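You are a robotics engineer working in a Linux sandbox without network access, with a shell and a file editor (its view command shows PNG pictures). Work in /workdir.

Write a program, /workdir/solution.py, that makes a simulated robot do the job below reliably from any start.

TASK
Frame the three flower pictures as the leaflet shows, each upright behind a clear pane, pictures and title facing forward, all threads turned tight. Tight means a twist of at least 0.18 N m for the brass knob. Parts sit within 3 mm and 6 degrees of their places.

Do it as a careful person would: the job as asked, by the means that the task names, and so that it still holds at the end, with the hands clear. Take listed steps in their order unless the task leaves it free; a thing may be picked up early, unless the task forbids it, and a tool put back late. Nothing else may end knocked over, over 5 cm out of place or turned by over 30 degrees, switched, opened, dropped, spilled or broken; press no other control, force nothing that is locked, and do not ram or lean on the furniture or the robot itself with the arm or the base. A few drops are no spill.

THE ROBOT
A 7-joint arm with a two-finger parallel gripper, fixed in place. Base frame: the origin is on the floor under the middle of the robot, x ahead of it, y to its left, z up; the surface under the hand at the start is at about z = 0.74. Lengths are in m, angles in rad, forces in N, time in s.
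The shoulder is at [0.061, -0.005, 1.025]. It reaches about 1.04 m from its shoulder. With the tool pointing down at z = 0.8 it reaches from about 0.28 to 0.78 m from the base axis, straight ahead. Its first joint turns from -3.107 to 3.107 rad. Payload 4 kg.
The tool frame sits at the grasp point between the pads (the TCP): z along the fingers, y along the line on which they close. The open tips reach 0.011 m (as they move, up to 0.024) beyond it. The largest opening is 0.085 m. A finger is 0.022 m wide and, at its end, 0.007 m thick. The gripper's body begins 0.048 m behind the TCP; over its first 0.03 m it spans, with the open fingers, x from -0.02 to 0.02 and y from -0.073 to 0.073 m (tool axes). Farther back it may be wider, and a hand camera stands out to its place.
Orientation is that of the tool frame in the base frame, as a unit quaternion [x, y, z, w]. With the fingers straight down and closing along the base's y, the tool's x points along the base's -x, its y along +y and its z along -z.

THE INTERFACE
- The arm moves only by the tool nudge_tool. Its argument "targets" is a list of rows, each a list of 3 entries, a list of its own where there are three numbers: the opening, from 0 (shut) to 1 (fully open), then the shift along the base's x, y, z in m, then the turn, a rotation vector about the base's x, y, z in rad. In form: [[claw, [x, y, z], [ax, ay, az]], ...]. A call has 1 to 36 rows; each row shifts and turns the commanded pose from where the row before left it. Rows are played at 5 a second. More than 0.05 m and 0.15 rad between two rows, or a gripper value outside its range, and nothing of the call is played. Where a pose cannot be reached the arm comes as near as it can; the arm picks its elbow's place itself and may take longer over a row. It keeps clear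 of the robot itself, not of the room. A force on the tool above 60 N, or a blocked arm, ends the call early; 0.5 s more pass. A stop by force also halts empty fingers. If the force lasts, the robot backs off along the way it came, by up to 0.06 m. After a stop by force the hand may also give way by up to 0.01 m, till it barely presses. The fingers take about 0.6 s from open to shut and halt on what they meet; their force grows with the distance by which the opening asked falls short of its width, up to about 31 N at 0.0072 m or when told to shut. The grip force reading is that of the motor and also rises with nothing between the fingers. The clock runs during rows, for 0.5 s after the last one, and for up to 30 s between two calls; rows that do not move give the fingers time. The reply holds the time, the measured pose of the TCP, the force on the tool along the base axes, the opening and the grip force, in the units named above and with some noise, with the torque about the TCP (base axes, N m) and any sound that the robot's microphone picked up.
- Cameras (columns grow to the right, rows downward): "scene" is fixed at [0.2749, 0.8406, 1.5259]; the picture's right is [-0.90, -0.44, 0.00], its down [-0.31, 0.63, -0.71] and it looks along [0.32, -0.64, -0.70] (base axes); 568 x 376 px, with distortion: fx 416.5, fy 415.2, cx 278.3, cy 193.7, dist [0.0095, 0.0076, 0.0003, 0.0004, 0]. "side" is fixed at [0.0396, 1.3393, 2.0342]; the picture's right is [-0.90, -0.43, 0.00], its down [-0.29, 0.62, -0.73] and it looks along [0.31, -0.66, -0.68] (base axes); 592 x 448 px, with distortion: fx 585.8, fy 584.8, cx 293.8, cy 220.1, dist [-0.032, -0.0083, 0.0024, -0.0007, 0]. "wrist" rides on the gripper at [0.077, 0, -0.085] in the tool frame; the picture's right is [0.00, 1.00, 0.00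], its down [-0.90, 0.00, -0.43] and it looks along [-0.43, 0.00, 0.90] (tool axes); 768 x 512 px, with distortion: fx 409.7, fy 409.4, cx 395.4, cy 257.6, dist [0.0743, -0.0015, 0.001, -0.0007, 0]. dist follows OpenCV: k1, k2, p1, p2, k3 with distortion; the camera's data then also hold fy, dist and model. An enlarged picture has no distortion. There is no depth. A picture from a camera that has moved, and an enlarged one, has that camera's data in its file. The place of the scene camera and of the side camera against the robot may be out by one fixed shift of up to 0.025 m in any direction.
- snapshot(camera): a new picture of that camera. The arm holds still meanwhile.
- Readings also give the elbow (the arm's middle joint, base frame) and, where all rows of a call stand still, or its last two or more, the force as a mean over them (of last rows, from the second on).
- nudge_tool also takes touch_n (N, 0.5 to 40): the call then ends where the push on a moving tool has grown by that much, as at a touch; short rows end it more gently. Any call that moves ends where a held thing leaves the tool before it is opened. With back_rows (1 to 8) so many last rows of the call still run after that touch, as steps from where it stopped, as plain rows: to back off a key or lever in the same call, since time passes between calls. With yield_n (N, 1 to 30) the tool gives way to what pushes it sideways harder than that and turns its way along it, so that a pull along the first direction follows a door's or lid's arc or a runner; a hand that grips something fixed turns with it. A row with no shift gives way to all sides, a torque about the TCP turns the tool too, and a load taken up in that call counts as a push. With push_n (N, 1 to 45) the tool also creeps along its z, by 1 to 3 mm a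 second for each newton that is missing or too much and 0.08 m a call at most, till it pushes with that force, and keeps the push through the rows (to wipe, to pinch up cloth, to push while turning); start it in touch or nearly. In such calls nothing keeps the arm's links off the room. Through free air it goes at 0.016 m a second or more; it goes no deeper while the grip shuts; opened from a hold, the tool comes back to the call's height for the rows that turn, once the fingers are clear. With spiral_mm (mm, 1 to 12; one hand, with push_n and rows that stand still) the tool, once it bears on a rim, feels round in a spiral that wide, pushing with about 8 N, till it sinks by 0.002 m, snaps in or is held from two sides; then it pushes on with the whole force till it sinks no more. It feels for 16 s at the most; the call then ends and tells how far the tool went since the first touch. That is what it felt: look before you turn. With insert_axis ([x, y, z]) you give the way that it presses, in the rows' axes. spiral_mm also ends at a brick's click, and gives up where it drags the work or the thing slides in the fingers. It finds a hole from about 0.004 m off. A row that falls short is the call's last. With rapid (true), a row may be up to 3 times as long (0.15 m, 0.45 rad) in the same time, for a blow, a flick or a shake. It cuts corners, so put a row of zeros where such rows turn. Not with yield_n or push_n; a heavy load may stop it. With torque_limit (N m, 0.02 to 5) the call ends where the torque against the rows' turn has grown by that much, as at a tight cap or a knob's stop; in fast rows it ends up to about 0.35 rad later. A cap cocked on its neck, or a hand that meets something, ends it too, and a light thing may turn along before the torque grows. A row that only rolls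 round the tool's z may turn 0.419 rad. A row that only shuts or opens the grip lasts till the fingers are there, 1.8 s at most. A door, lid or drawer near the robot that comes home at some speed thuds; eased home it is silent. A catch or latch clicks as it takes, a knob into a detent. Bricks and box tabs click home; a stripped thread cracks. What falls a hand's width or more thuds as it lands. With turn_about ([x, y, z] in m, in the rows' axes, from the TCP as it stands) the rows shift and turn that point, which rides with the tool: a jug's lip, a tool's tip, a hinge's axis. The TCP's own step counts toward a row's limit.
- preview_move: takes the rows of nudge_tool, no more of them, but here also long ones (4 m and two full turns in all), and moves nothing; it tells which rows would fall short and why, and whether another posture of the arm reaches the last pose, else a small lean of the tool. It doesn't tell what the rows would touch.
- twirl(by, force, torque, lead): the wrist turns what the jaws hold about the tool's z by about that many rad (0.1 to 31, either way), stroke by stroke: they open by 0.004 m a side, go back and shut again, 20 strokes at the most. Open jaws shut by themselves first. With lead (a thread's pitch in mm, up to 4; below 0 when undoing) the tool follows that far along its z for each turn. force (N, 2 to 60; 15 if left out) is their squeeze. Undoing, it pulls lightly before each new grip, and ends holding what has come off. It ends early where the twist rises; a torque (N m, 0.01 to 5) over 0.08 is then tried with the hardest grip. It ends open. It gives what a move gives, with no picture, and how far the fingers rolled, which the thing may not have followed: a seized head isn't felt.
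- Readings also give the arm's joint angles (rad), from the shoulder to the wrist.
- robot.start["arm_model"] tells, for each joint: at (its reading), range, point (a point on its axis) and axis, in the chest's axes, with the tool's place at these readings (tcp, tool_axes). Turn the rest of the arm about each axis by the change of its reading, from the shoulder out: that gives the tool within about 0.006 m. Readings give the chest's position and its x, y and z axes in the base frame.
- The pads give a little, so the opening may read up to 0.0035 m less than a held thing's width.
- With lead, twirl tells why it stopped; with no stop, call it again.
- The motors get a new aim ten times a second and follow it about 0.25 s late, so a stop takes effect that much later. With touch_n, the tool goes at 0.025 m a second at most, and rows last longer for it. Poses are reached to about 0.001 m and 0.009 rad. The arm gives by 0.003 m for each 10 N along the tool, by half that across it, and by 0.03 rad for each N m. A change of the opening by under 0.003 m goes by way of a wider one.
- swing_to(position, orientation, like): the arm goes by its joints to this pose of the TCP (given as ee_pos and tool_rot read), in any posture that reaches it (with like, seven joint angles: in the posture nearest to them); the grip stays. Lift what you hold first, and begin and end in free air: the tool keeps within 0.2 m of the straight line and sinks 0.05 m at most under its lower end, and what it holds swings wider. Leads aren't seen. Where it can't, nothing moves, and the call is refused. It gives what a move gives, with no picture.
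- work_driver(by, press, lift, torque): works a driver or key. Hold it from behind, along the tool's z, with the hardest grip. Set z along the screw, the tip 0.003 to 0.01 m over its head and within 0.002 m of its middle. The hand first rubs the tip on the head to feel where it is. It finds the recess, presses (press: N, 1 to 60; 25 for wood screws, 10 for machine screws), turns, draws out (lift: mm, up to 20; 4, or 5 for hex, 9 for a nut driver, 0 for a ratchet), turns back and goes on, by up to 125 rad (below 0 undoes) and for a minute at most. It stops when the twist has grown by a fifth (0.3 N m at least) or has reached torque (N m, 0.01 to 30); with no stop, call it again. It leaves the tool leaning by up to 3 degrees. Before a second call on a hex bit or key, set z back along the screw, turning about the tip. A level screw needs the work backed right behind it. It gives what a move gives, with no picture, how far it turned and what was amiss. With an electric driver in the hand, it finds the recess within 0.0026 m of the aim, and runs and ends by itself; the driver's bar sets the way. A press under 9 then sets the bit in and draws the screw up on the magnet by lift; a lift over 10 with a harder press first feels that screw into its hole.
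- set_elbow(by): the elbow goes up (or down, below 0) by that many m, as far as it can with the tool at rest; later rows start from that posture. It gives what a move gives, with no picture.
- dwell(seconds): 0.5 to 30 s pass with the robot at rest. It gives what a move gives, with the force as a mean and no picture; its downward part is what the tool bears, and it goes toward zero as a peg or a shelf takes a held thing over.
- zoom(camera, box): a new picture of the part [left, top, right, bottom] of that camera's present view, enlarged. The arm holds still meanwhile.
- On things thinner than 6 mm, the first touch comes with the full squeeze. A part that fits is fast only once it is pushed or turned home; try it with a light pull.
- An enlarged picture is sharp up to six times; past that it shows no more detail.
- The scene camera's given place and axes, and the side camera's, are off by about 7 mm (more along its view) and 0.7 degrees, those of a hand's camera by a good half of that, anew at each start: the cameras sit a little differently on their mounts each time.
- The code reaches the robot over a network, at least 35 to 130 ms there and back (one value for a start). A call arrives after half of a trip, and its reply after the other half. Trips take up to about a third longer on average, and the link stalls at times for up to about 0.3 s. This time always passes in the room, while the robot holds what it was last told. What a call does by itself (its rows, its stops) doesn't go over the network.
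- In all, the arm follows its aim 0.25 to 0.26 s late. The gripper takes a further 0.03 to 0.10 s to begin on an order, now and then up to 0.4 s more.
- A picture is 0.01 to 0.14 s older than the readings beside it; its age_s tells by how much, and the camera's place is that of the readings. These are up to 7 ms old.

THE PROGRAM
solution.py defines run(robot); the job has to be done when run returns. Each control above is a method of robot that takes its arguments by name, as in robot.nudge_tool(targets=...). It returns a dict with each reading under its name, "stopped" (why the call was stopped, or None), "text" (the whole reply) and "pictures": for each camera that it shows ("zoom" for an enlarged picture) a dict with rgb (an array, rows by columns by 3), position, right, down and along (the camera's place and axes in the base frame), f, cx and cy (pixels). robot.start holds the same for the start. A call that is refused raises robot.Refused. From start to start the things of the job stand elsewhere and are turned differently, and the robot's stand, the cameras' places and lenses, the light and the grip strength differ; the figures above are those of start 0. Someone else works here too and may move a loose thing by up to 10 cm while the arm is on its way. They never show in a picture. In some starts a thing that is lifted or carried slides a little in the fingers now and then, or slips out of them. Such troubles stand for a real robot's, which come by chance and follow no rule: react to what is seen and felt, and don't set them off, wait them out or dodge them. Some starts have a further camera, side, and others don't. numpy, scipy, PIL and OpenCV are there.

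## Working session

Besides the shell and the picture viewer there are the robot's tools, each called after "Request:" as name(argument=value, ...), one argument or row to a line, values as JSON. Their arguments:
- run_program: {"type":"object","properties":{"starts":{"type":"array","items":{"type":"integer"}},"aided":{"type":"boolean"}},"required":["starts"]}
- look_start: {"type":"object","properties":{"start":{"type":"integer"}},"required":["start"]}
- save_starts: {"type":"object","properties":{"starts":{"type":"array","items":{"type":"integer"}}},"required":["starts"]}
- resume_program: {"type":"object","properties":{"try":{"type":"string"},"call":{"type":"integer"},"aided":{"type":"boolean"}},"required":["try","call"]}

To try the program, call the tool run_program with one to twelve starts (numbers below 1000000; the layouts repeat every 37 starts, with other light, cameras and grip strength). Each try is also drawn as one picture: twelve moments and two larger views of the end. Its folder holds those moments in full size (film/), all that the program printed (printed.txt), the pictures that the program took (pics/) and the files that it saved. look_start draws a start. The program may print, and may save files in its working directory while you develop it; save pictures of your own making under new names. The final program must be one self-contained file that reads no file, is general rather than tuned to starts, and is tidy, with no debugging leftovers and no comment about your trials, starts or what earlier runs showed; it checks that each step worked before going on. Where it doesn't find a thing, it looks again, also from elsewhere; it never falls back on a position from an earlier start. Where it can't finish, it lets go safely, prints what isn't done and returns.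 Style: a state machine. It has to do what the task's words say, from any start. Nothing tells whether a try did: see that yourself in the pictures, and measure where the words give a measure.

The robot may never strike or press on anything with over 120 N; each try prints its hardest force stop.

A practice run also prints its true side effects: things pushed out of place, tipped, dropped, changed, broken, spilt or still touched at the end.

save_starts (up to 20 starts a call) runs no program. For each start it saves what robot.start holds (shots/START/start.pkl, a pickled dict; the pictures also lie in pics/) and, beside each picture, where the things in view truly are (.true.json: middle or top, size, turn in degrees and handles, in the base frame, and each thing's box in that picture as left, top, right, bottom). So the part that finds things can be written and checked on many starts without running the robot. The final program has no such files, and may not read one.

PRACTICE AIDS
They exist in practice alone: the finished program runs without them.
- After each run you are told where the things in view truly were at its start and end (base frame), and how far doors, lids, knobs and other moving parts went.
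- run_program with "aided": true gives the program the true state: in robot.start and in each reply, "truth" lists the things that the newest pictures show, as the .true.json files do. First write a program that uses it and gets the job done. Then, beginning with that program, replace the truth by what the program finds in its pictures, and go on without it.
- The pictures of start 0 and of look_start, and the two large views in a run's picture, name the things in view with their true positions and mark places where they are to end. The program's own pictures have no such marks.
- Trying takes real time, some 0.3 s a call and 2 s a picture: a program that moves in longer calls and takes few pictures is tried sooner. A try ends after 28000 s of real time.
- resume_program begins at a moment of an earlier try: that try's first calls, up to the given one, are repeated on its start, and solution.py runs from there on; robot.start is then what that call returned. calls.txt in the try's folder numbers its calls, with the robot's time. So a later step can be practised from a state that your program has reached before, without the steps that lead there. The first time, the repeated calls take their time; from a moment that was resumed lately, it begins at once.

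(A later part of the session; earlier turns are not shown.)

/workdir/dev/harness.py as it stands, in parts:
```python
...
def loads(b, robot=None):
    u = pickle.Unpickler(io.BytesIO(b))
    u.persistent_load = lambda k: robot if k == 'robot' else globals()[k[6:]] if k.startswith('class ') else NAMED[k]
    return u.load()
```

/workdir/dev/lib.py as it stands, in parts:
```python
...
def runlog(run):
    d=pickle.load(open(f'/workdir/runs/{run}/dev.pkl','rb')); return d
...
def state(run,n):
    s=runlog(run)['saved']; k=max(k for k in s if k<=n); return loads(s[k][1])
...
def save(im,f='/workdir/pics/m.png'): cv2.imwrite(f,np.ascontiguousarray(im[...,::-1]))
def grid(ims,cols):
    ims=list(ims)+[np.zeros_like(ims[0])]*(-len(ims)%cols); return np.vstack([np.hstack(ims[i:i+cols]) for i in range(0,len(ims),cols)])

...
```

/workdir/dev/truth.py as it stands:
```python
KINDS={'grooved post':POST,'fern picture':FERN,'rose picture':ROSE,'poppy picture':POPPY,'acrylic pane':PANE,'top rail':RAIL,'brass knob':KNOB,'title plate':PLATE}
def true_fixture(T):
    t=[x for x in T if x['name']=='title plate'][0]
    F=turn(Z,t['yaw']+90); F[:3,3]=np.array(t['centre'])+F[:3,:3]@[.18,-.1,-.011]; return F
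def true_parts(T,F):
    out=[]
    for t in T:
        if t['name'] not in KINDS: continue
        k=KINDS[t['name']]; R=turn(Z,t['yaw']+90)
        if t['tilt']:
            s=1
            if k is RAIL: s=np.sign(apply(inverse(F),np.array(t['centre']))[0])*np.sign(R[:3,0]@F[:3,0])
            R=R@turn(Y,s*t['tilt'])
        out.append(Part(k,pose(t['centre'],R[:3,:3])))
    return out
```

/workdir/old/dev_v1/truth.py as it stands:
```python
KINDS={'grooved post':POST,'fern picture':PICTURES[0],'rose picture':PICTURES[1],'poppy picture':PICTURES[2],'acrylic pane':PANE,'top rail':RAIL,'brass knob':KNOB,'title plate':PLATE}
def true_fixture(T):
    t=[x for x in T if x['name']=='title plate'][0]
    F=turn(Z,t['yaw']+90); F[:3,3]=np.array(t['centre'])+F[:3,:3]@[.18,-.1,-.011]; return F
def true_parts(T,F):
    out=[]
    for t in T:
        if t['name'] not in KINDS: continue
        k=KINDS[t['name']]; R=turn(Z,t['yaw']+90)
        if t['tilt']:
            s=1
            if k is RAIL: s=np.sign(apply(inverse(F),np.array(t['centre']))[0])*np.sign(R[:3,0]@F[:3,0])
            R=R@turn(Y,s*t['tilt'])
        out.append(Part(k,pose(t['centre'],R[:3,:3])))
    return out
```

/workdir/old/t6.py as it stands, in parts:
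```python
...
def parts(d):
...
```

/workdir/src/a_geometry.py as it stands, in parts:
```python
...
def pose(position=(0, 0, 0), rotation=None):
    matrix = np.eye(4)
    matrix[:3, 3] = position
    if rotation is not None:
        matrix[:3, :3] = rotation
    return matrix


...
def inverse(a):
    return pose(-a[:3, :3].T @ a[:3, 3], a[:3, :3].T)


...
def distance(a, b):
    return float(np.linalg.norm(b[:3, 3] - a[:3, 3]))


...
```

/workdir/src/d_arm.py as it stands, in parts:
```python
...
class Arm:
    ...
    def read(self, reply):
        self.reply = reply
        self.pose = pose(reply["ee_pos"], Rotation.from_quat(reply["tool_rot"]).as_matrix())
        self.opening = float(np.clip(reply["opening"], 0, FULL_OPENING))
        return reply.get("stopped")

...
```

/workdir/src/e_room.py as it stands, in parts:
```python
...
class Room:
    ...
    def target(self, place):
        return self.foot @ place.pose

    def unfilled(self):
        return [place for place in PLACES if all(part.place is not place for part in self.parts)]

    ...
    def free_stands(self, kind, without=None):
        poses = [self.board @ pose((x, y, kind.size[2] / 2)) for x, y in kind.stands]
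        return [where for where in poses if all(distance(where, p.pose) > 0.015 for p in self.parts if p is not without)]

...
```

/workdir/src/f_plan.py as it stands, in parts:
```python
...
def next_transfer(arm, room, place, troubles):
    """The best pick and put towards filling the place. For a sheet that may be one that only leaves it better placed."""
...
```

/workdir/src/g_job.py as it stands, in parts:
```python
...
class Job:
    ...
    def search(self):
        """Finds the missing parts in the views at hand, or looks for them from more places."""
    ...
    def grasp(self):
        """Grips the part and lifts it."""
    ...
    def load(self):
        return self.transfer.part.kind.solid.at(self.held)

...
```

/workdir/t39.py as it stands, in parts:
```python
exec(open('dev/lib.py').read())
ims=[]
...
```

View /workdir/pics/m.png

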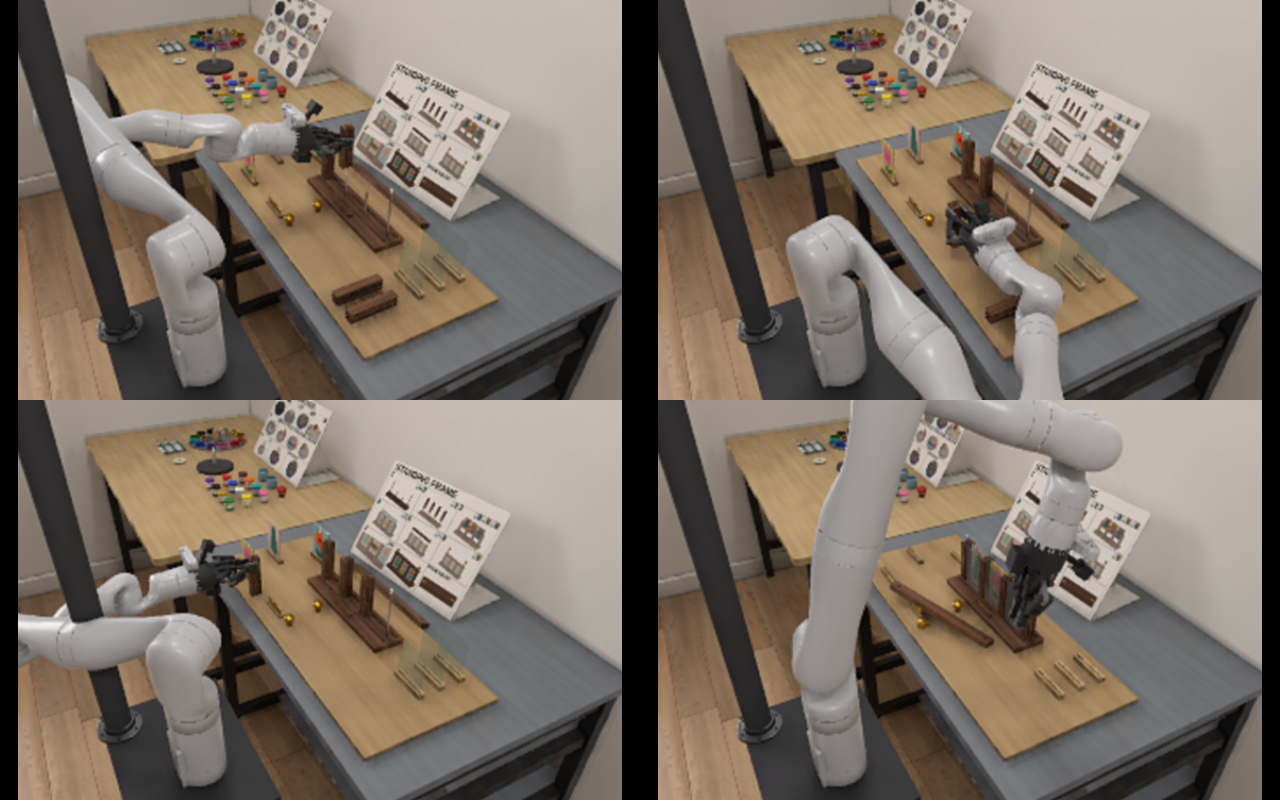

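```bash
cd /workdir; grep -h ELBOW runs/*/notes.txt 2>/dev/null | head -8 | cut -c1-220; python - <<'EOF'
exec(open('dev/lib.py').read())
import glob
ims=[]
for run in sorted(glob.glob('runs/02[12]_*'))[:20]:
    fs=sorted(glob.glob(run+'/film/00*'))
    if fs:
        im=cv2.resize(cv2.imread(fs[0])[...,::-1],(320,200),interpolation=cv2.INTER_AREA).copy(); cv2.putText(im,run[-7:],(200,190),0,.6,(255,255,0),2); ims.append(im)
save(grid(ims,4))
EOF
```

```text
#68 t157 ELBOW [0.3482, 0.1537, 1.2883] [0.504, 0.888, 0.323, 2.285, -1.031, -1.093, -0.134] [0.5802, -0.1267, 0.9011] time: 156.6 | ee_pos: [0.5802, -0.1267, 0.9011] | tool_rot: [0.734, -0.303, 0.561, 0.234] | wrist_for
#96 t213 ELBOW [-0.337, -0.0171, 0.8838] [-3.061, 1.923, -2.323, 2.171, -2.258, -1.541, -2.672] [0.0293, -0.2607, 0.9434] time: 213.1 | ee_pos: [0.0293, -0.2607, 0.9434] | tool_rot: [0.874, -0.118, 0.467, 0.063] | wrist_
#105 t242 ELBOW [0.0643, -0.2357, 1.3745] [-1.51, 0.606, -0.939, 2.035, -2.475, -0.84, 2.538] [0.299, -0.2742, 0.857] time: 242.2 | ee_pos: [0.299, -0.2742, 0.857] | tool_rot: [0.924, -0.384, 0.0, 0.001] | wrist_force: [
#20 t48 ELBOW [-0.188, 0.2227, 1.2813] [2.431, 0.901, 0.813, 2.293, -1.47, -0.581, 0.059] [0.225, 0.438, 0.9105] time: 47.9 | ee_pos: [0.225, 0.438, 0.9105] | tool_rot: [0.804, 0.19, 0.55, -0.127] | wrist_force: [1.0, -
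#87 t198 ELBOW [0.2369, 0.3473, 1.1785] [1.11, 1.197, -0.12, 2.037, -1.946, -1.642, -0.127] [0.4094, 0.121, 0.8685] time: 198.1 | ee_pos: [0.4094, 0.121, 0.8685] | tool_rot: [0.653, -0.271, 0.654, 0.269] | wrist_force: [
#157 t293 ELBOW [0.244, 0.3476, 1.1783] [1.098, 1.197, -0.138, 2.035, -1.939, -1.656, -0.124] [0.4098, 0.1224, 0.8686] time: 292.6 | ee_pos: [0.4098, 0.1224, 0.8686] | tool_rot: [0.656, -0.268, 0.652, 0.27] | wrist_force
#337 t576 ELBOW [0.2127, -0.1213, 1.3975] [-0.618, 0.487, -1.435, 2.065, -2.318, -0.347, 2.793] [0.4564, 0.2999, 1.0257] time: 576.2 | ee_pos: [0.4564, 0.2999, 1.0257] | tool_rot: [0.827, 0.428, 0.324, -0.166] | wrist_fo
#354 t625 ELBOW [0.2109, -0.1131, 1.4051] [-0.592, 0.473, -1.403, 2.056, -2.368, -0.339, 2.829] [0.4572, 0.304, 1.0256] time: 625.2 | ee_pos: [0.4572, 0.304, 1.0256] | tool_rot: [0.829, 0.427, 0.321, -0.168] | wrist_forc
```

View /workdir/pics/m.png

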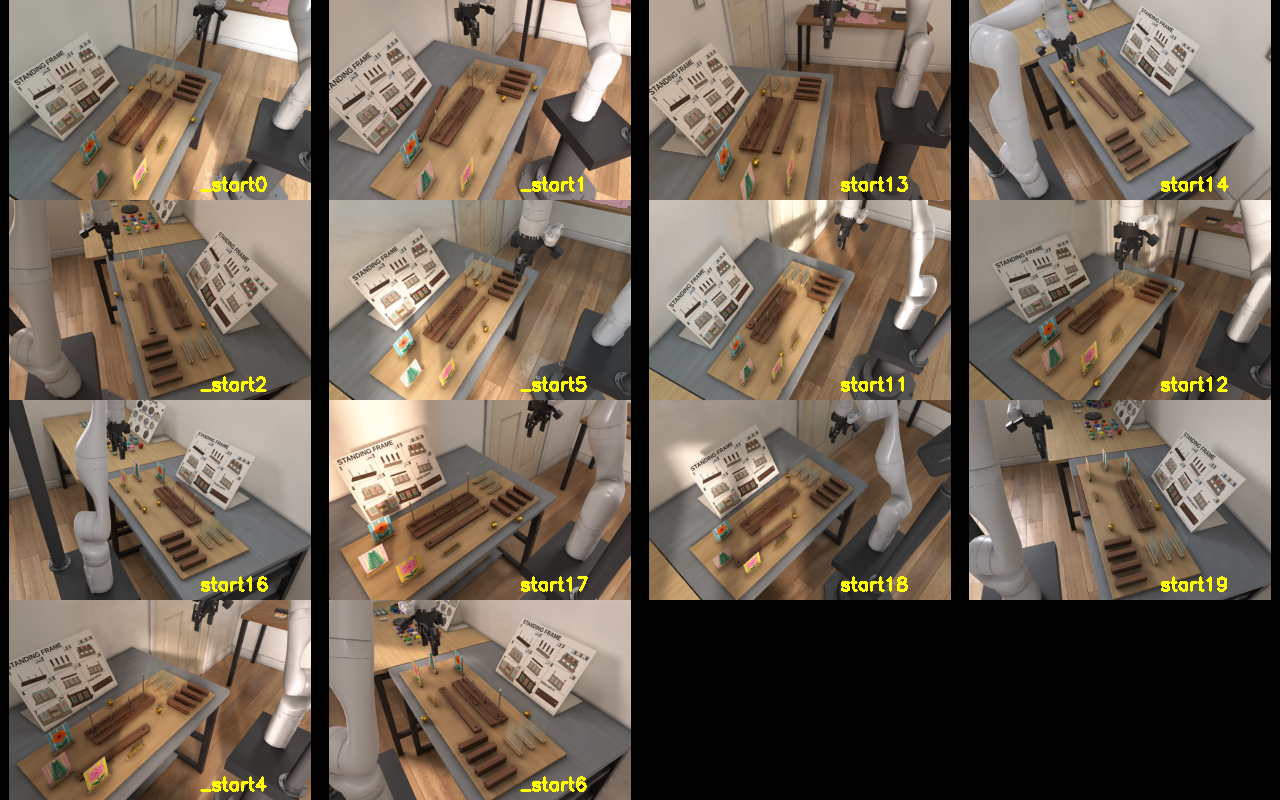

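```bash
cd /workdir && cat dev/exp_swing.py | head -20; python - <<'EOF'
exec(open('dev/lib.py').read())
import glob
n=0; errs=[]
for f in sorted(glob.glob('runs/02[12]_*/dev.pkl')):
    d=runlog(f.split('/')[1]); prev=None
    for c in d['log']:
        if c[1]=='swing_to':
            e=np.array(c[3]['joint angles'])-c[2]['like']; errs.append(np.abs(e).max())
            if n<10: print(f[5:16],np.round(prev['joint angles'],1),'->',np.round(c[2]['like'],1),'err',np.abs(e).max().round(2),'dt',round(c[3]['time']-prev['time'],1), np.round(np.array(c[3]['ee_pos'])-c[2]['position'],4), c[3]['text'].split('\n')[-1][:80]); n+=1
        if 'joint angles' in c[3]: prev=c[3]
print(len(errs),np.percentile(errs,[50,75,90,99]))
EOF
grep -h "REFUSED swing" runs/*/notes.txt | cut -c1-200 | sed -E 's/^#[0-9]+ t[0-9]+ //' | cut -c1-150 | sort | uniq -c | sort -rn | head -5
```

```text
def run(robot):
    np.set_printoptions(precision=2,suppress=True,linewidth=200)
    arm=Arm(robot); f=open('notes.txt','w')
    def sw(q):
        q=np.array(q,float); T=arm.links(q)[-1]
        try:
            arm.read(robot.swing_to(position=T[:3,3].tolist(),like=q.tolist(),orientation=Rotation.from_matrix(T[:3,:3]).as_quat().tolist())); res=arm.reply['stopped'] or 'ok'
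        except robot.Refused as e: res='REF '+str(e)
        print(q,T[:3,3],res[:260],'' if res!='ok' else np.abs(arm.joints-q).max().round(2),file=f,flush=True); return res=='ok'
    N=[0.3,0.05,0,1.45,0,1.2,0]
    sw(N)
    for claw in (0.085,0.022):
        arm.grip(claw); print('claw',claw,file=f)
        sw([0.01,0.04,0.97,1.48,-0.82,1.11,0.89]); sw([0.33,.045,.485,1.465,-1.4,-0.045,0.45]); sw([0.65,.05,0,1.45,-1.98,-1.2,0.01])
        sw([1.14,0.04,0.69,1.48,-0.47,1.21,-0.94]); sw([1.8,.05,0,1.45,-1.39,-1.2,0.24]); sw([1.7,.05,0.06,1.45,-1.25,-.88,0.06])
        sw([1.79,0.04,0.22,1.46,0.28,1.2,-2.59]); sw([1.7,0.05,0,1.45,0.67,1.2,-2.83]); sw([2.28,.5,1.55,1.47,-1.58,1.84,-1.43]); sw(N)
021_start0/ [ 0.6  0.7  0.3  0.8 -0.1  1.4 -1. ] -> [ 1.3  0.2  0.   1.2 -1.4 -1.1  0.3] err 0.02 dt 8.0 [-0.001  0.     0.   ] chest axes: [[1.0, 0.0, 0.0], [0.0, 1.0, 0.0], [0.0, 0.0, 1.0]]
021_start0/ [ 1.5  0.3 -0.2  2.1 -1.9 -1.5  0.4] -> [ 0.9  0.2  0.   1.2  0.7  1.2 -2.5] err 0.04 dt 11.8 [ 0. -0.  0.] chest axes: [[1.0, 0.0, 0.0], [0.0, 1.0, 0.0], [0.0, 0.0, 1.0]]
021_start0/ [-1.1  1.5 -1.7  1.6  0.   1.   1.9] -> [-0.3  0.2  0.   1.2 -1.   1.2  2.5] err 0.02 dt 5.1 [ 0.  0. -0.] chest axes: [[1.0, 0.0, 0.0], [0.0, 1.0, 0.0], [0.0, 0.0, 1.0]]
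021_start0/ [ 1.2  0.8 -0.4  0.8  1.1  1.4 -1.6] -> [ 0.5  0.2  0.   1.2  1.2 -0.6 -0.7] err 0.06 dt 7.7 [ 0. -0. -0.] chest axes: [[1.0, 0.0, 0.0], [0.0, 1.0, 0.0], [0.0, 0.0, 1.0]]
021_start0/ [ 1.2  0.8 -0.5  0.8  1.1  1.4 -1.6] -> [ 0.5  0.2  0.   1.2  1.2 -0.6 -0.7] err 0.01 dt 6.8 [-0.    -0.001 -0.001] chest axes: [[1.0, 0.0, 0.0], [0.0, 1.0, 0.0], [0.0, 0.0, 1.0]]
021_start0/ [ 1.2  0.8 -0.4  0.8  1.   1.4 -1.5] -> [ 0.5  0.2  0.   1.2  1.2 -0.6 -0.7] err 0.05 dt 6.5 [-0.    -0.     0.001] chest axes: [[1.0, 0.0, 0.0], [0.0, 1.0, 0.0], [0.0, 0.0, 1.0]]
021_start0/ [ 1.2  0.8 -0.4  0.8  1.1  1.4 -1.6] -> [ 0.5  0.2  0.   1.2  1.2 -0.6 -0.7] err 0.01 dt 6.5 [-0.001  0.     0.   ] chest axes: [[1.0, 0.0, 0.0], [0.0, 1.0, 0.0], [0.0, 0.0, 1.0]]
021_start0/ [-0.   0.6 -0.9  1.3  0.9  1.1 -1. ] -> [-0.4  0.2  0.   1.2 -1.1  1.2  2.1] err 0.03 dt 10.5 [ 0. -0.  0.] chest axes: [[1.0, 0.0, 0.0], [0.0, 1.0, 0.0], [0.0, 0.0, 1.0]]
021_start0/ [ 1.7  0.2  0.8  2.4 -1.2 -0.8  0.4] -> [ 1.   0.2  0.   1.2  1.   1.2 -1.9] err 0.01 dt 8.9 [ 0.001 -0.    -0.   ] chest axes: [[1.0, 0.0, 0.0], [0.0, 1.0, 0.0], [0.0, 0.0, 1.0]]
021_start0/ [ 2.1  0.7  1.7  2.4 -0.4 -0.3 -0.5] -> [ 1.   0.2  0.   1.2  1.   1.2 -1.9] err 0.02 dt 6.1 [-0.001 -0.     0.   ] chest axes: [[1.0, 0.0, 0.0], [0.0, 1.0, 0.0], [0.0, 0.0, 1.0]]
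160 [0.041 0.072 0.112 0.156]
     53 REFUSED swing_to it found no way there; nothing moved
```

```bash
cd /workdir && c() { awk -v a=$2 -v b=$3 '{n=substr($1,2)+0} n>=a && n<=b' runs/022_start$1/notes.txt | grep -vE "== |fronts|not found|standing" | sed -E 's/  +/ /g; s/\[ /[/g' | cut -c1-150; }; echo 11; c 11 38 160; echo 19; c 19 288 400; echo 6; c 6 100 240 | grep -vE "over|lower|held"
```

```text
11
#38 t105 found post 0.890 [-0.154 -0.37 0.014]
#38 t105 board err [-0.1 0.2 -0.3 | -0 0 1]
#38 t105 plan EARLY top rail [0.069 -0.034 0.007] to [-0.128 -0.016 0.007] tilt -5 cost 4.422 fall 0.000 0.016
#43 t122 other? 0.624 0.624 [0.0 0.0 0.0 | 0 -0 0]
#43 t122 seen 0.624 [-0.1 -0.3 -0.0 | 0 0 -1]
#47 t127 at grasp False [-0.5 0.0 -0.4 | 7 1 4] [0.4, -0.2, -0.5]
#49 t130 gripped 0.025 0.100 [-0.5 0.0 -0.6 | 9 2 4] [0.7, 0.9, 0.3]
#51 t132 SETBACK in grasp the fingers missed the top rail
#60 t152 found top rail 0.870 [0.07 -0.034 0.007]
#60 t152 plan EARLY top rail [0.07 -0.034 0.007] to [-0.124 -0.009 0.007] tilt 5 cost 4.568 fall 0.000 0.016
#63 t164 seen 0.699 [-0.7 0.1 0.0 | -0 0 1]
#67 t170 at grasp False [-0.1 -0.5 -0.3 | 4 2 7] [-0.7, 0.1, 0.4]
#69 t172 gripped 0.025 0.100 [0.0 -0.5 -0.4 | 4 2 -2] [0.0, -0.4, 0.3]
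#71 t174 SETBACK in grasp the fingers missed the top rail
#80 t188 found top rail 0.820 [0.069 -0.034 0.007]
#80 t188 plan EARLY top rail [0.069 -0.034 0.007] to [-0.124 -0.009 0.007] tilt 10 cost 4.528 fall 0.000 0.016
#83 t200 seen 0.931 [-0.8 0.0 0.0 | -0 0 4]
#87 t206 at grasp False [-0.2 0.6 0.5 | -0 -2 5] [-0.3, 0.0, 0.0]
#89 t209 gripped 0.025 0.100 [-0.2 0.5 -1.1 | -0 -2 5] [0.3, 0.0, 0.5]
#91 t211 SETBACK in grasp the fingers missed the top rail
#99 t225 found top rail 0.720 [0.069 -0.034 0.007]
#99 t225 plan EARLY top rail [0.069 -0.034 0.007] to [-0.128 -0.016 0.007] tilt -10 cost 4.567 fall 0.000 0.016
#102 t240 seen 0.747 [-1.2 -0.3 -0.0 | 0 0 1]
#106 t246 at grasp False [-0.1 -0.7 1.2 | -3 -1 -1] [-0.4, 0.7, 0.2]
#108 t248 gripped 0.024 0.100 [0.3 -1.1 -1.2 | -6 -1 -3] [-0.1, 0.1, 0.3]
#110 t251 SETBACK in grasp the fingers missed the top rail
#118 t266 found top rail 0.790 [0.067 -0.034 0.007]
#118 t266 plan EARLY top rail [0.067 -0.034 0.007] to [-0.128 -0.016 0.007] tilt 0 cost 6.822 fall 0.000 0.006
#121 t279 other? 0.588 0.588 [0.0 0.0 0.0 | -0 0 -0]
#121 t279 seen 0.588 [-0.7 1.0 -0.0 | 0 0 1]
#125 t285 at grasp False [-0.1 0.1 0.1 | 2 1 4] [-0.4, 0.0, 0.6]
#127 t288 gripped 0.024 0.000 [0.0 -0.0 0.0 | 2 1 4] [-0.4, -0.6, -0.5]
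#129 t290 SETBACK in grasp the fingers missed the top rail
#139 t312 found top rail 0.820 [0.08 -0.079 0.007]
#139 t312 plan post [-0.153 -0.205 0.014] to [-0. 0.144 0.077] tilt 70 cost 0.400 fall 0.000 0.016
#142 t324 seen 0.844 [-0.3 0.6 0.0 | -0 0 0]
#146 t330 at grasp False [-0.0 0.1 0.2 | 3 -3 5] [0.0, 0.2, -0.2]
#148 t333 gripped 0.022 33.300 [-0.2 -0.3 0.1 | 2 -2 1] [0.5, 0.4, -0.3]
#152 t343 held 1 0.889 end [-0.6 -0.2 -0.1 | -2 5 0] 0.022
#154 t345 over [-0.3 -0.1 142.8] [1. -3. 5.] [-1.2, 0.2, -1.0] [0.02, -0.01, -0.01]
#155 t347 lower 0.130 False [-0.6 -0.2 129.6] [-0. -3. 4.] [0.5, -0.1, -1.2] [0.05, 0.02, 0.04]
#156 t353 lower 0.007 False [-0.5 -0.1 8.5] [3. -1. 6.] [2.5, 1.0, 0.5] [0.11, -0.03, 0.04]
#157 t355 lower -0.003 True [-0.6 -0.4 -0. ] [-0. 1. 4.] [0.5, 0.1, -0.3] [0.04, 0.01, -0.03]
#160 t358 put 0.662 [0.0 -0.4 -0.1 | 1 0 14] foot 0.804 [-0.2 -0.1 0.0 | 0 -0 -1] 0.000
#160 t358 plan post [-0.154 -0.37 0.014] to [-0. 0.048 0.077] tilt 75 cost 1.100 fall 0.000 0.016
19
#288 t581 put 0.693 [0.5 0.0 0.0 | 0 -4 5] foot 0.661 [0.1 -0.0 -0.0 | 0 -0 0] 0.000
#288 t581 plan top rail [-0.249 0.143 -0.005] to [-0.202 -0.24 0.007] tilt -5 cost 3.122 fall 0.000 0.016
#291 t588 seen 0.925 [-0.1 -0.3 -0.1 | 0 -0 -2]
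#295 t594 at grasp False [0.4 1.0 0.6 | 0 -1 -3] [0.0, 0.4, 0.5]
#297 t596 gripped 0.024 0.000 [0.4 0.9 -0.6 | 0 2 -0] [0.5, 0.0, 2.3]
#299 t599 SETBACK in grasp the fingers missed the top rail
#307 t611 found top rail 0.860 [-0.248 0.143 -0.005]
#307 t611 plan top rail [-0.248 0.143 -0.005] to [-0.202 -0.24 0.007] tilt -5 cost 3.482 fall 0.000 0.016
#310 t619 seen 0.987 [-0.5 -0.4 -0.1 | 0 -0 3]
#314 t625 at grasp False [0.1 -0.1 -0.3 | 2 -2 -2] [-0.1, 0.6, 0.2]
#316 t628 gripped 0.025 0.100 [0.1 -0.1 -0.8 | 2 -2 -2] [0.9, 0.6, 1.3]
#318 t630 SETBACK in grasp the fingers missed the top rail
#327 t643 found top rail 0.860 [-0.248 0.143 -0.005]
#327 t643 plan top rail [-0.248 0.143 -0.005] to [-0.202 -0.24 0.007] tilt -5 cost 3.482 fall 0.000 0.016
#330 t651 seen 0.990 [-0.5 -0.6 -0.1 | -0 -0 0]
#334 t657 at grasp False [0.4 -0.5 -0.3 | -1 -7 5] [-0.2, -0.1, -0.5]
#336 t660 gripped 0.024 0.100 [0.4 -0.3 -0.8 | -1 -7 5] [-0.2, 0.8, 0.0]
#338 t662 SETBACK in grasp the fingers missed the top rail
#346 t677 found top rail 0.840 [-0.248 0.144 -0.005]
#346 t677 plan top rail [-0.248 0.144 -0.005] to [-0.202 -0.222 0.007] tilt 5 cost 3.658 fall 0.000 0.016
#349 t685 seen 0.790 [-0.1 0.1 -0.0 | 0 -0 -1]
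#353 t691 at grasp False [0.9 -0.6 1.1 | 4 5 -5] [0.1, -0.4, 0.4]
#355 t694 gripped 0.030 19.400 [0.5 0.2 0.6 | -0 3 -6] [-0.4, 0.1, -0.4]
#358 t703 SETBACK in carry the arm was stopped in row 32: the held thing left the tool; the commanded pose is now the measured one
#366 t718 found top rail 0.780 [-0.246 -0.201 -0.001]
#366 t718 plan top rail [-0.246 -0.201 -0.001] to [-0. 0. 0.141] tilt 55 cost 1.053 fall 0.000 0.016
#370 t731 other? 0.335 0.335 [0.0 -0.0 0.0 | -0 -0 -0]
#370 t731 seen 0.335 [0.1 -1.3 0.0 | -0 0 10]
#374 t737 at grasp False [0.6 -0.2 -0.0 | 2 -0 -0] [0.3, -0.1, -0.5]
#376 t740 gripped 0.032 20.700 [0.6 -0.2 -0.2 | -1 -0 -1] [0.4, 0.8, 0.2]
#381 t756 held 1 0.760 end [0.4 0.1 0.3 | 5 -0 -5] 0.032
#383 t758 over [0.6 0.1 29.3] [2. -0. -8.] [-0.2, -1.3, -1.5] [-0.02, -0.01, 0.04]
#384 t762 lower -0.003 True [-0.1 0.7 4.4] [7. -4. -3.] [-0.8, 0.3, 0.0] [-0.14, -0.03, 0.15]
#387 t765 put 0.905 [-0.1 0.1 0.2 | 2 -0 -8] foot 0.771 [-0.3 0.8 0.0 | 0 0 -2] 0.001
#387 t765 plan knob [-0.157 -0.126 0.015] to [0. 0.144 0.163] tilt 10 cost 0.300 fall 0.000 0.016
#390 t770 seen 0.870 [0.2 0.4 -0.0 | -0 -0 0]
#394 t776 at grasp False [0.5 0.1 1.5 | 8 -4 -2] [0.1, -0.4, -1.4]
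#396 t779 gripped 0.026 20.300 [0.1 -0.1 0.9 | 1 -2 -3] [0.2, -0.6, 0.1]
#400 t787 held 1 0.982 end [-0.0 0.1 0.1 | 3 -2 -0] 0.026
6
#108 t286 put 0.785 [0.4 0.5 0.4 | 3 0 -2] foot 0.685 [0.6 0.3 0.0 | -0 -0 1] 0.001
#108 t286 plan post [-0.136 -0.346 0.014] to [-0.167 -0.087 0.057] tilt inf cost 7.566 fall 0.000 0.011
#112 t305 seen 0.808 [-0.1 -0.2 -0.0 | 0 -0 0]
#116 t311 at grasp True [0.7 -0.5 -3.2 | -1 -4 -0] [0.3, -0.6, -0.2]
#116 t311 gripped 0.033 0.000 [0.7 -0.5 -3.2 | -1 -4 -0] [0.3, -0.6, -0.2]
#118 t314 SETBACK in grasp the fingers missed the post
#128 t338 found post 0.840 [-0.153 -0.315 0.014]
#128 t338 found post 0.780 [-0.135 -0.347 0.014]
#128 t338 plan post [-0.153 -0.315 0.014] to [-0.116 -0.261 0.057] tilt inf cost 11.826 fall 0.000 0.006
#131 t353 seen 0.854 [-0.9 -0.3 -0.0 | 0 0 1]
#135 t359 at grasp False [0.3 0.4 -0.4 | -4 -1 3] [-0.5, -0.7, 0.7]
#137 t361 gripped 0.023 10.200 [0.4 0.5 -0.7 | -4 -1 3] [-0.2, 0.8, -0.3]
#139 t364 SETBACK in grasp the fingers missed the post
#147 t377 found post 0.780 [-0.153 -0.316 0.014]
#147 t377 weak post 0.680 [-0.135 -0.347 0.014]
#147 t377 found post 0.770 [-0.135 -0.347 0.014]
#147 t377 SETBACK in choose there is no way to take the post
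#153 t398 found post 0.930 [-0.153 -0.315 0.014]
#153 t398 found post 0.860 [-0.136 -0.346 0.014]
#153 t398 plan post [-0.153 -0.315 0.014] to [-0.116 -0.261 0.057] tilt inf cost 12.044 fall 0.000 0.006
#157 t418 seen 0.893 [1.5 -0.7 0.0 | 0 0 3]
#161 t424 at grasp False [-0.9 0.0 0.9 | 4 -3 5] [-0.4, 0.6, -0.4]
#163 t427 gripped 0.023 25.400 [-1.0 -0.0 0.1 | 2 1 3] [0.9, -0.2, 3.9]
#164 t429 SETBACK in grasp the post slipped out of the fingers
#174 t447 found post 0.940 [-0.158 -0.316 0.014]
#174 t447 found post 0.760 [-0.136 -0.35 0.011]
#174 t447 plan post [-0.158 -0.316 0.014] to [-0.167 -0.087 0.057] tilt inf cost 7.386 fall 0.000 0.011
#177 t460 seen 0.838 [-0.6 0.3 0.0 | 0 -0 1]
#181 t466 at grasp False [0.1 0.2 -0.4 | 4 6 -5] [0.2, 0.7, -1.2]
#183 t468 gripped 0.022 26.100 [0.4 0.0 -0.6 | 4 6 -5] [-0.1, -0.5, -0.3]
#193 t486 put 0.609 [0.3 0.1 0.5 | -2 -0 71] foot 0.666 [0.1 1.1 0.0 | -0 -0 5] 0.001
#193 t486 plan post [-0.167 -0.087 0.057] to [-0. -0.048 0.077] tilt 15 cost 0.200 fall 0.000 0.016
#198 t508 seen 0.761 [-2.4 -0.9 -0.0 | 0 0 -7]
#202 t514 at grasp False [0.2 0.4 -0.1 | 7 3 -6] [0.1, 0.2, 0.7]
#204 t517 gripped 0.029 26.600 [0.3 0.3 -0.3 | 7 3 -6] [-0.1, -0.5, 0.8]
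#216 t536 put 0.851 [0.0 -0.3 0.2 | 2 -0 3] foot 0.803 [0.1 -0.1 0.0 | 0 0 -0] 0.000
#216 t536 plan post [-0.136 -0.35 0.011] to [-0.173 -0.04 0.057] tilt 90 cost 1.536 fall 0.000 0.016
#219 t543 seen 0.651 [0.4 -0.8 0.0 | 0 -0 -0]
#223 t549 at grasp False [0.5 -0.7 0.4 | 2 -6 -9] [1.6, 1.0, 0.5]
#225 t552 gripped 0.022 3.100 [0.8 -0.6 -0.2 | 2 -4 -9] [0.0, 0.3, 1.7]
#227 t554 SETBACK in grasp the fingers missed the post
#235 t568 found post 1.000 [-0.135 -0.351 0.014]
#235 t568 plan post [-0.135 -0.351 0.014] to [-0.194 0.191 0.057] tilt 90 cost 2.115 fall 0.000 0.016
#238 t579 seen 0.966 [-1.2 0.3 -0.0 | 0 -0 6]
```

```bash
cd /workdir && cat > t53.py <<'EOF'
exec(open('dev/lib.py').read())
QUIET=1
# every sheet that was found fallen: pose, and whether it can be taken now
import glob
cases=[]
for f in sorted(glob.glob('runs/02[1-9]_*/dev.pkl')):
    run=f.split('/')[1]; d=runlog(run); seen=[]
    for k in sorted(d['saved']):
        if d['saved'][k][0]!='choose': continue
        S=loads(d['saved'][k][1]); r=S['room']
        for p in r.parts:
            if p.kind.stands and not p.place and not any(distance(p.pose,w)<.004 for w in r.free_stands(p.kind,p)) and all(distance(p.pose,w)>.01 for w in seen):
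                seen.append(p.pose)
                T=[c[3]['truth'] for c in d['log'] if c[0]<=k and c[3].get('truth')][-8:]
                e=min([np.linalg.norm(np.array(x['centre'])-p.pose[:3,3]) for t in T for x in t if KINDS.get(x['name']) is p.kind],default=1)
                if e<.004: cases.append((run,k,r.parts.index(p)))
pickle.dump(cases,open('dev/fallen_cases.pkl','wb')); print(len(cases))
EOF
python t53.py; cat > t54.py <<'EOF'
exec(open('dev/lib.py').read())
QUIET=1
cases=pickle.load(open('dev/fallen_cases.pkl','rb'))
for run,k,i in cases[int(sys.argv[1])::2]:
    S=state(run,k); r=S['room']; p=r.parts[i]; b=inverse(r.board)@p.pose
    r.parts=[q for q in r.parts if q is p or q.kind is not p.kind or q.place]
    place=next(q for q in r.unfilled() if q.kind is p.kind); t0=time.time()
    t=next_transfer(S['arm'],r,place,[])
    what='NONE' if t is None else ('PLACE' if t.place else 'stand' if abs(t.target[2,2])>.5 else 'flat')+f" t{t.grasp.tilt} w{t.grasp.width*1e3:.0f} {'s' if t.grasp.press else ''} c{t.cost:.1f}"
    print(run,k,p.kind.name[:5],b[:3,3].round(3),'slope',round(np.degrees(np.arccos(abs(b[2,0])))),'up',b[2,2].round(1),'unread' if p.unread else '',what,f'{time.time()-t0:.0f}s',flush=True)
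EOF
(python t54.py 0 > /tmp/a.txt 2>&1 & python t54.py 1 > /tmp/b.txt 2>&1; wait; cat /tmp/a.txt /tmp/b.txt | sort | cut -c1-150); grep -h SKIP runs/021*/notes.txt | cut -c1-100
```

```text
0
#383 t800 SKIP fern picture there is no place to look from
#520 t1290 SKIP poppy picture there is no way to take the poppy picture
#125 t291 SKIP post not found: post
#427 t860 SKIP poppy picture the poppy picture is not where it was
#920 t2120 SKIP pane the pane is not where it was put
#397 t1471 SKIP fern picture there is no way to take the fern picture
#397 t1238 SKIP fern picture there is no way for the arm
#316 t610 SKIP fern picture there is no place to look from
#303 t625 SKIP fern picture there is no place to look from
#514 t1458 SKIP poppy picture there is no way for the arm
#580 t1728 SKIP knob not found: knob
```

```bash
cd /workdir && sed -i "/if d\['saved'\]\[k\]\[0\]!='choose': continue/d" t53.py && sed -i "s/S=loads(d\['saved'\]\[k\]\[1\]); r=S\['room'\]/S=loads(d['saved'][k][1]); r=S['room']\n        if r is None or S['held'] is not None: continue/" t53.py && python t53.py && (python t54.py 0 > /tmp/a.txt 2>&1 & python t54.py 1 > /tmp/b.txt 2>&1; wait; cat /tmp/a.txt /tmp/b.txt | sort | cut -c1-150)
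```

```text
15
                                                         ~~~~~^^^^^^^^^^^^^^^^^^^^^^^^^^^^^^^^^^^^
    print(run,k,p.kind.name[:5],b[:3,3].round(3),'slope',round(np.degrees(np.arccos(abs(b[2,0])))),'up',b[2,2].round(1),'unread' if p.unread else '',w
  File "/workdir/t54.py", line 10, in <module>
  print(run,k,p.kind.name[:5],b[:3,3].round(3),'slope',round(np.degrees(np.arccos(abs(b[2,0])))),'up',b[2,2].round(1),'unread' if p.unread else '',wha
/workdir/t54.py:10: RuntimeWarning: invalid value encountered in arccos
021_start0 211 fern  [-0.123  0.322  0.016] slope 0 up 0.0 unread flat t-120 w81 s c14.5 1s
021_start0 233 fern  [-0.151 -0.251  0.001] slope 0 up 0.0 unread stand t-120 w81 s c12.5 2s
021_start0 661 title [-0.181  0.098  0.015] slope 85 up 1.0  PLACE t60 w70  c0.9 0s
021_start1 268 fern  [-0.069  0.357  0.017] slope 1 up -0.0  flat t100 w81 s c6.6 9s
021_start1 297 fern  [-0.171 -0.039  0.002] slope 0 up 0.0  PLACE t60 w81 s c2.2 4s
021_start1 459 pane [-0.004 -0.226  0.048] slope 67 up 0.2  NONE 7s
021_start1 979 pane [ 0.024 -0.221  0.02 ] slope 14 up 0.1  stand t-120 w81 s c3.2 9s
021_start1 982 pane [0.036 0.261 0.056] slope 88 up 1.0  PLACE t60 w81  c0.4 2s
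021_start13 351 poppy [0.04  0.26  0.056] slope 90 up 1.0  NONE 4s
021_start13 476 pane [-0.046 -0.232  0.013] slope 10 up 0.1  PLACE t80 w81  c1.5 1s
021_start14 220 fern  [-0.147  0.362  0.01 ] slope 8 up 0.1 unread flat t-70 w81 s c13.6 2s
021_start14 240 fern  [-0.151 -0.251  0.002] slope 0 up 0.0 unread stand t-120 w81 s c12.5 2s
021_start2 334 poppy [-0.019  0.249  0.009] slope 7 up 0.1 unread flat t90 w81 s c13.1 2s
022_start18 264 rose  [-0.113  0.282  0.016] slope 0 up 0.0  stand t90 w81 s c3.0 4s
Traceback (most recent call last):
ValueError: cannot convert float NaN to integer
```

```bash
cd /workdir && c() { awk -v a=$2 -v b=$3 '{n=substr($1,2)+0} n>=a && n<=b' runs/022_start$1/notes.txt | grep -vE "== |not found" | sed -E 's/  +/ /g; s/\[ /[/g; s/np.float64//g; s/array//g' | cut -c1-170; }; echo 12; c 12 280 336; echo 16; c 16 228 312 | grep -vE "over|lower|held|at grasp|gripped"; echo 6; c 6 706 760 | grep -vE "over|at grasp"
```

```text
12
#280 t601 lower 0.048 False [0.6 0.7 47.8] [-6. 3. 2.] [-1.5, -2.1, 0.4] [-0.2, 0.03, -0.05]
#283 t603 put 0.970 [0.1 -0.0 0.3 | -0 -2 -1] foot 0.746 [-0.4 0.5 -0.0 | 0 -0 -3] 0.001
#283 t603 plan rose picture [-0.18 0.27 0.056] to [0.006 0. 0.076] tilt 60 cost 0.224 fall 0.028 0.016
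#286 t609 other? 0.534 0.614 [-1.1 0.3 -0.2 | 0 30 0]
#286 t609 seen 0.534 [0.0 -0.4 0.0 | -0 0 -0]
#286 t609 SETBACK in approach the rose picture is not where it was
#287 t610 standing pane [(0.9, 0), (0.04, 2)]
#287 t610 fronts [(0.99, 'rose'), (0.0, 'rose')]
#287 t610 plan rose picture [-0.18 0.27 0.056] to [0.006 0. 0.076] tilt 25 cost 0.392 fall 0.024 0.016
#290 t615 seen 0.719 [0.5 0.4 -0.0 | -0 -0 -0]
#294 t621 at grasp False [0.9 -1.2 0.3 | -5 1 6] [-0.4, 0.5, 0.3]
#296 t624 gripped 0.081 21.500 [1.2 -0.7 -0.5 | -7 1 5] [0.3, -0.9, -0.3]
#300 t631 held 1 0.960 end [-0.2 -0.2 -0.6 | -0 4 2] 0.081
#302 t633 over [-0. 0.8 120.1] [4. -2. 2.] [0.3, -0.8, -0.5] [-0.02, -0.03, 0.01]
#303 t635 lower 0.106 False [-0.2 -0.8 103.8] [4. -0. 2.] [-0.3, -0.2, 0.2] [0.01, -0.03, 0.0]
#304 t639 lower 0.024 False [0.1 0.9 24.7] [2. -2. 1.] [-0.1, -0.5, 0.5] [-0.02, 0.01, 0.01]
#307 t642 put 0.719 [-0.4 -0.0 0.1 | 0 -0 5] foot 0.663 [0.4 0.1 -0.0 | 0 0 -0] 0.000
#307 t642 plan poppy picture [0.04 0.26 0.056] to [0.006 -0.096 0.076] tilt 60 cost 0.429 fall 0.048 0.016
#310 t647 seen 0.753 [-0.3 -0.6 -0.0 | 0 -0 -0]
#314 t653 at grasp False [-1.0 -0.1 -1.3 | 1 1 -1] [0.9, -0.6, 0.0]
#316 t656 gripped 0.081 21.300 [-0.9 -0.2 -1.6 | 1 1 -1] [0.8, 0.6, 0.4]
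#319 t664 SOUND heard: thud
#319 t664 SETBACK in carry the arm was stopped in row 23: the held thing left the tool; the commanded pose is now the measured one
#336 t697 fronts []
#336 t697 fallen poppy picture [((1.0), np.True_, ([0.017, -0.091, 0.082]), ([0. , -0.01, 1. ])), ((0.67), np.False_, ([0.017, -0.079, 0.082]), ([0., -0., 1.])), (0.41, F
#336 t697 SETBACK in choose there is no way to take the poppy picture
16
#236 t474 put 0.636 [0.2 0.0 0.9 | -1 -1 8] foot 0.662 [-0.0 0.3 0.0 | -0 -0 -1] 0.000
#236 t474 SETBACK in verify the rose picture is not where it was put
#242 t481 check foot 0.691 [0.1 0.1 0.0 | -0 -0 -1]
#258 t524 standing pane [(0.0, 0), (0.0, 2)]
#258 t524 fronts [(0.0, 'rose'), (0.0, 'rose')]
#258 t524 placed? rose picture 0.820 [-0.2 -0.0 0.8 | -0 -5 7]
#258 t524 plan poppy picture [0.041 0.261 0.056] to [0.007 -0.096 0.076] tilt 25 cost 0.836 fall 0.048 0.016
#261 t529 other? 0.325 0.444 [-1.1 -0.4 0.0 | -0 -34 0]
#261 t529 seen 0.325 [-0.5 0.1 0.0 | 0 -1 0]
#261 t529 SETBACK in approach the poppy picture is not where it was
#261 t529 standing pane [(0.0, 0), (0.0, 2), (0.63, 0)]
#261 t529 fronts [(0.0, 'popp'), (0.0, 'popp'), (0.0, 'popp')]
#276 t561 standing pane [(0.15, 0), (0.18, 0), (0.53, 2)]
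#276 t561 fronts [(0.99, 'popp'), (0.18, 'popp'), (0.13, 'popp')]
#276 t561 plan poppy picture [0.041 0.259 0.056] to [0.007 -0.096 0.076] tilt 55 cost 1.317 fall 0.048 0.016
#279 t567 seen 0.836 [0.6 0.7 0.0 | 0 1 0]
#300 t596 put 1.000 [0.1 -0.0 0.3 | 1 -3 -13] foot 0.698 [-0.5 0.1 0.0 | 0 0 1] 0.001
#300 t596 plan pane [-0.04 -0.291 0.056] to [-0.006 0.096 0.076] tilt 20 cost 0.552 fall 0.044 0.016
#303 t609 other? 0.355 0.481 [-1.1 0.2 -0.0 | 0 -34 -0]
#303 t609 seen 0.355 [0.5 0.8 -0.0 | -0 1 -0]
#303 t609 SETBACK in approach the pane is not where it was
#303 t609 standing pane [(0.0, 0), (0.0, 0), (0.0, 0), (0.83, 0)]
#303 t609 fronts []
#303 t609 plan pane [0.015 -0.29 0.056] to [-0.006 0.096 0.076] tilt 20 cost 0.552 fall 0.044 0.016
#306 t616 seen 0.710 [-0.6 -0.0 -0.0 | 0 -1 -0]
6
#709 t1380 gripped 0.070 23.500 [0.3 -0.7 0.2 | 3 -4 2] [0.8, 0.1, 0.3]
#713 t1385 held 1 1.000 end [0.4 0.0 1.5 | 0 -0 -0] 0.070
#716 t1389 lower -0.003 True [-0.4 1.3 5.6] [-3. 2. -1.] [-1.5, 0.1, 0.7] [0.01, 0.02, 0.05]
#718 t1391 held 1 1.000 end [0.4 -0.0 1.4 | -0 0 0] 0.070
#720 t1392 held 2 0.865 end [0.4 0.0 1.4 | 0 -0 -0] 0.070
#720 t1392 held? 0.974 [1.3 -0.0 4.2 | 0 -73 -0]
#720 t1392 SETBACK in align the title plate has slid too far in the fingers
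#725 t1399 held 1 1.000 end [-0.0 -0.0 -0.0 | 0 2 -0] 0.070
#728 t1403 lower 0.002 True [0.6 0. 4.1] [-0. -5. 4.] [0.1, -0.3, -0.2] [0.03, -0.03, -0.03]
#731 t1406 put 0.895 [0.2 0.2 -0.6 | -0 -0 1] foot 0.762 [0.7 -0.1 -0.0 | -0 -0 10] 0.002
#737 t1413 check foot 0.843 [-0.3 0.4 0.0 | 0 0 -2]
#737 t1413 plan title plate [-0.18 0.1 0.011] to [-0.037 0. 0.031] tilt 70 cost 1.402 fall 0.000 0.016
#742 t1427 seen 0.979 [0.0 0.4 -0.0 | -0 -0 0]
#748 t1436 gripped 0.070 26.300 [1.5 0.3 -0.1 | -0 1 3] [0.6, -0.8, 2.6]
#752 t1441 held 1 0.816 end [-0.1 -0.0 1.8 | 0 9 -0] 0.070
#757 t1447 lower -0.003 True [-0.6 0.6 0.3] [-2. -6. 3.] [-0.6, 0.1, 1.1] [0.02, 0.0, 0.0]
#760 t1450 put 0.849 [-0.0 0.6 -0.5 | -3 -0 34] foot 0.783 [0.6 0.3 -0.0 | -0 -0 1] 0.001
```

```bash
cd /workdir && cat > t55.py <<'EOF'
import glob,re,collections
C=collections.Counter(); D=collections.Counter(); per=collections.defaultdict(list)
for f in sorted(glob.glob('runs/0[12][0-9]_*/notes.txt')+glob.glob('runs/03*/notes.txt')):
    run=f.split('/')[1]; kind=None; inj=False
    if int(run[:3])<13: continue
    for l in open(f):
        m=re.search(r' plan +(?:EARLY )?(\w+)',l)
        if m: kind={'fern':'pic','rose':'pic','poppy':'pic'}.get(m[1],m[1]); awk='tilt inf' in l or '0.006' in l.split()[-1]
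        if 'INJECTED' in l: inj=True
        if '== carry' in l: C[kind]+=1
        if 'SETBACK' in l and ('left the tool' in l or 'slipped out' in l):
            if not inj: D[kind]+=1; per[run].append(kind+('*' if awk else '')+':'+l.split()[4])
            inj=False
print({k:(D[k],C[k]) for k in C}); print(dict(per))
EOF
python t55.py; grep -B12 "SKIP knob" runs/021*/notes.txt | cut -c1-160 | sed -E 's/  +/ /g' | tail -8
```

```text
{'post': (18, 219), 'pic': (4, 112), 'pane': (0, 90), 'top': (3, 47), 'knob': (2, 57), 'title': (0, 17)}
{'014_start1': ['post:carry'], '015_start1': ['top:grasp', 'knob:grasp'], '015_start7': ['post:align'], '019_start1': ['post:carry'], '019_start10': ['post:carry', 'post:carry', 'post:carry'], '019_start4': ['knob:tighten'], '019_start6': ['pic:carry'], '019_start7': ['post:carry', 'pic:carry'], '019_start9': ['post:try_again', 'post:carry'], '021_start1': ['post:carry', 'post:carry'], '021_start8': ['post:carry', 'post:carry', 'post:carry'], '022_start12': ['pic:carry'], '022_start16': ['top*:carry'], '022_start18': ['post:carry', 'post:carry', 'pic:carry'], '022_start19': ['top:carry'], '022_start6': ['post:carry', 'post*:grasp']}
runs/021_start2/notes.txt-#574 t1710 == search real 3505
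runs/021_start2/notes.txt-#574 t1710 fronts []
runs/021_start2/notes.txt-#574 t1710 not found: knob
runs/021_start2/notes.txt-#580 t1728 == search real 3524
runs/021_start2/notes.txt-#580 t1728 fronts []
runs/021_start2/notes.txt-#580 t1728 not found: knob
runs/021_start2/notes.txt-#580 t1728 == give_up real 3525
runs/021_start2/notes.txt:#580 t1728 SKIP knob not found: knob
```

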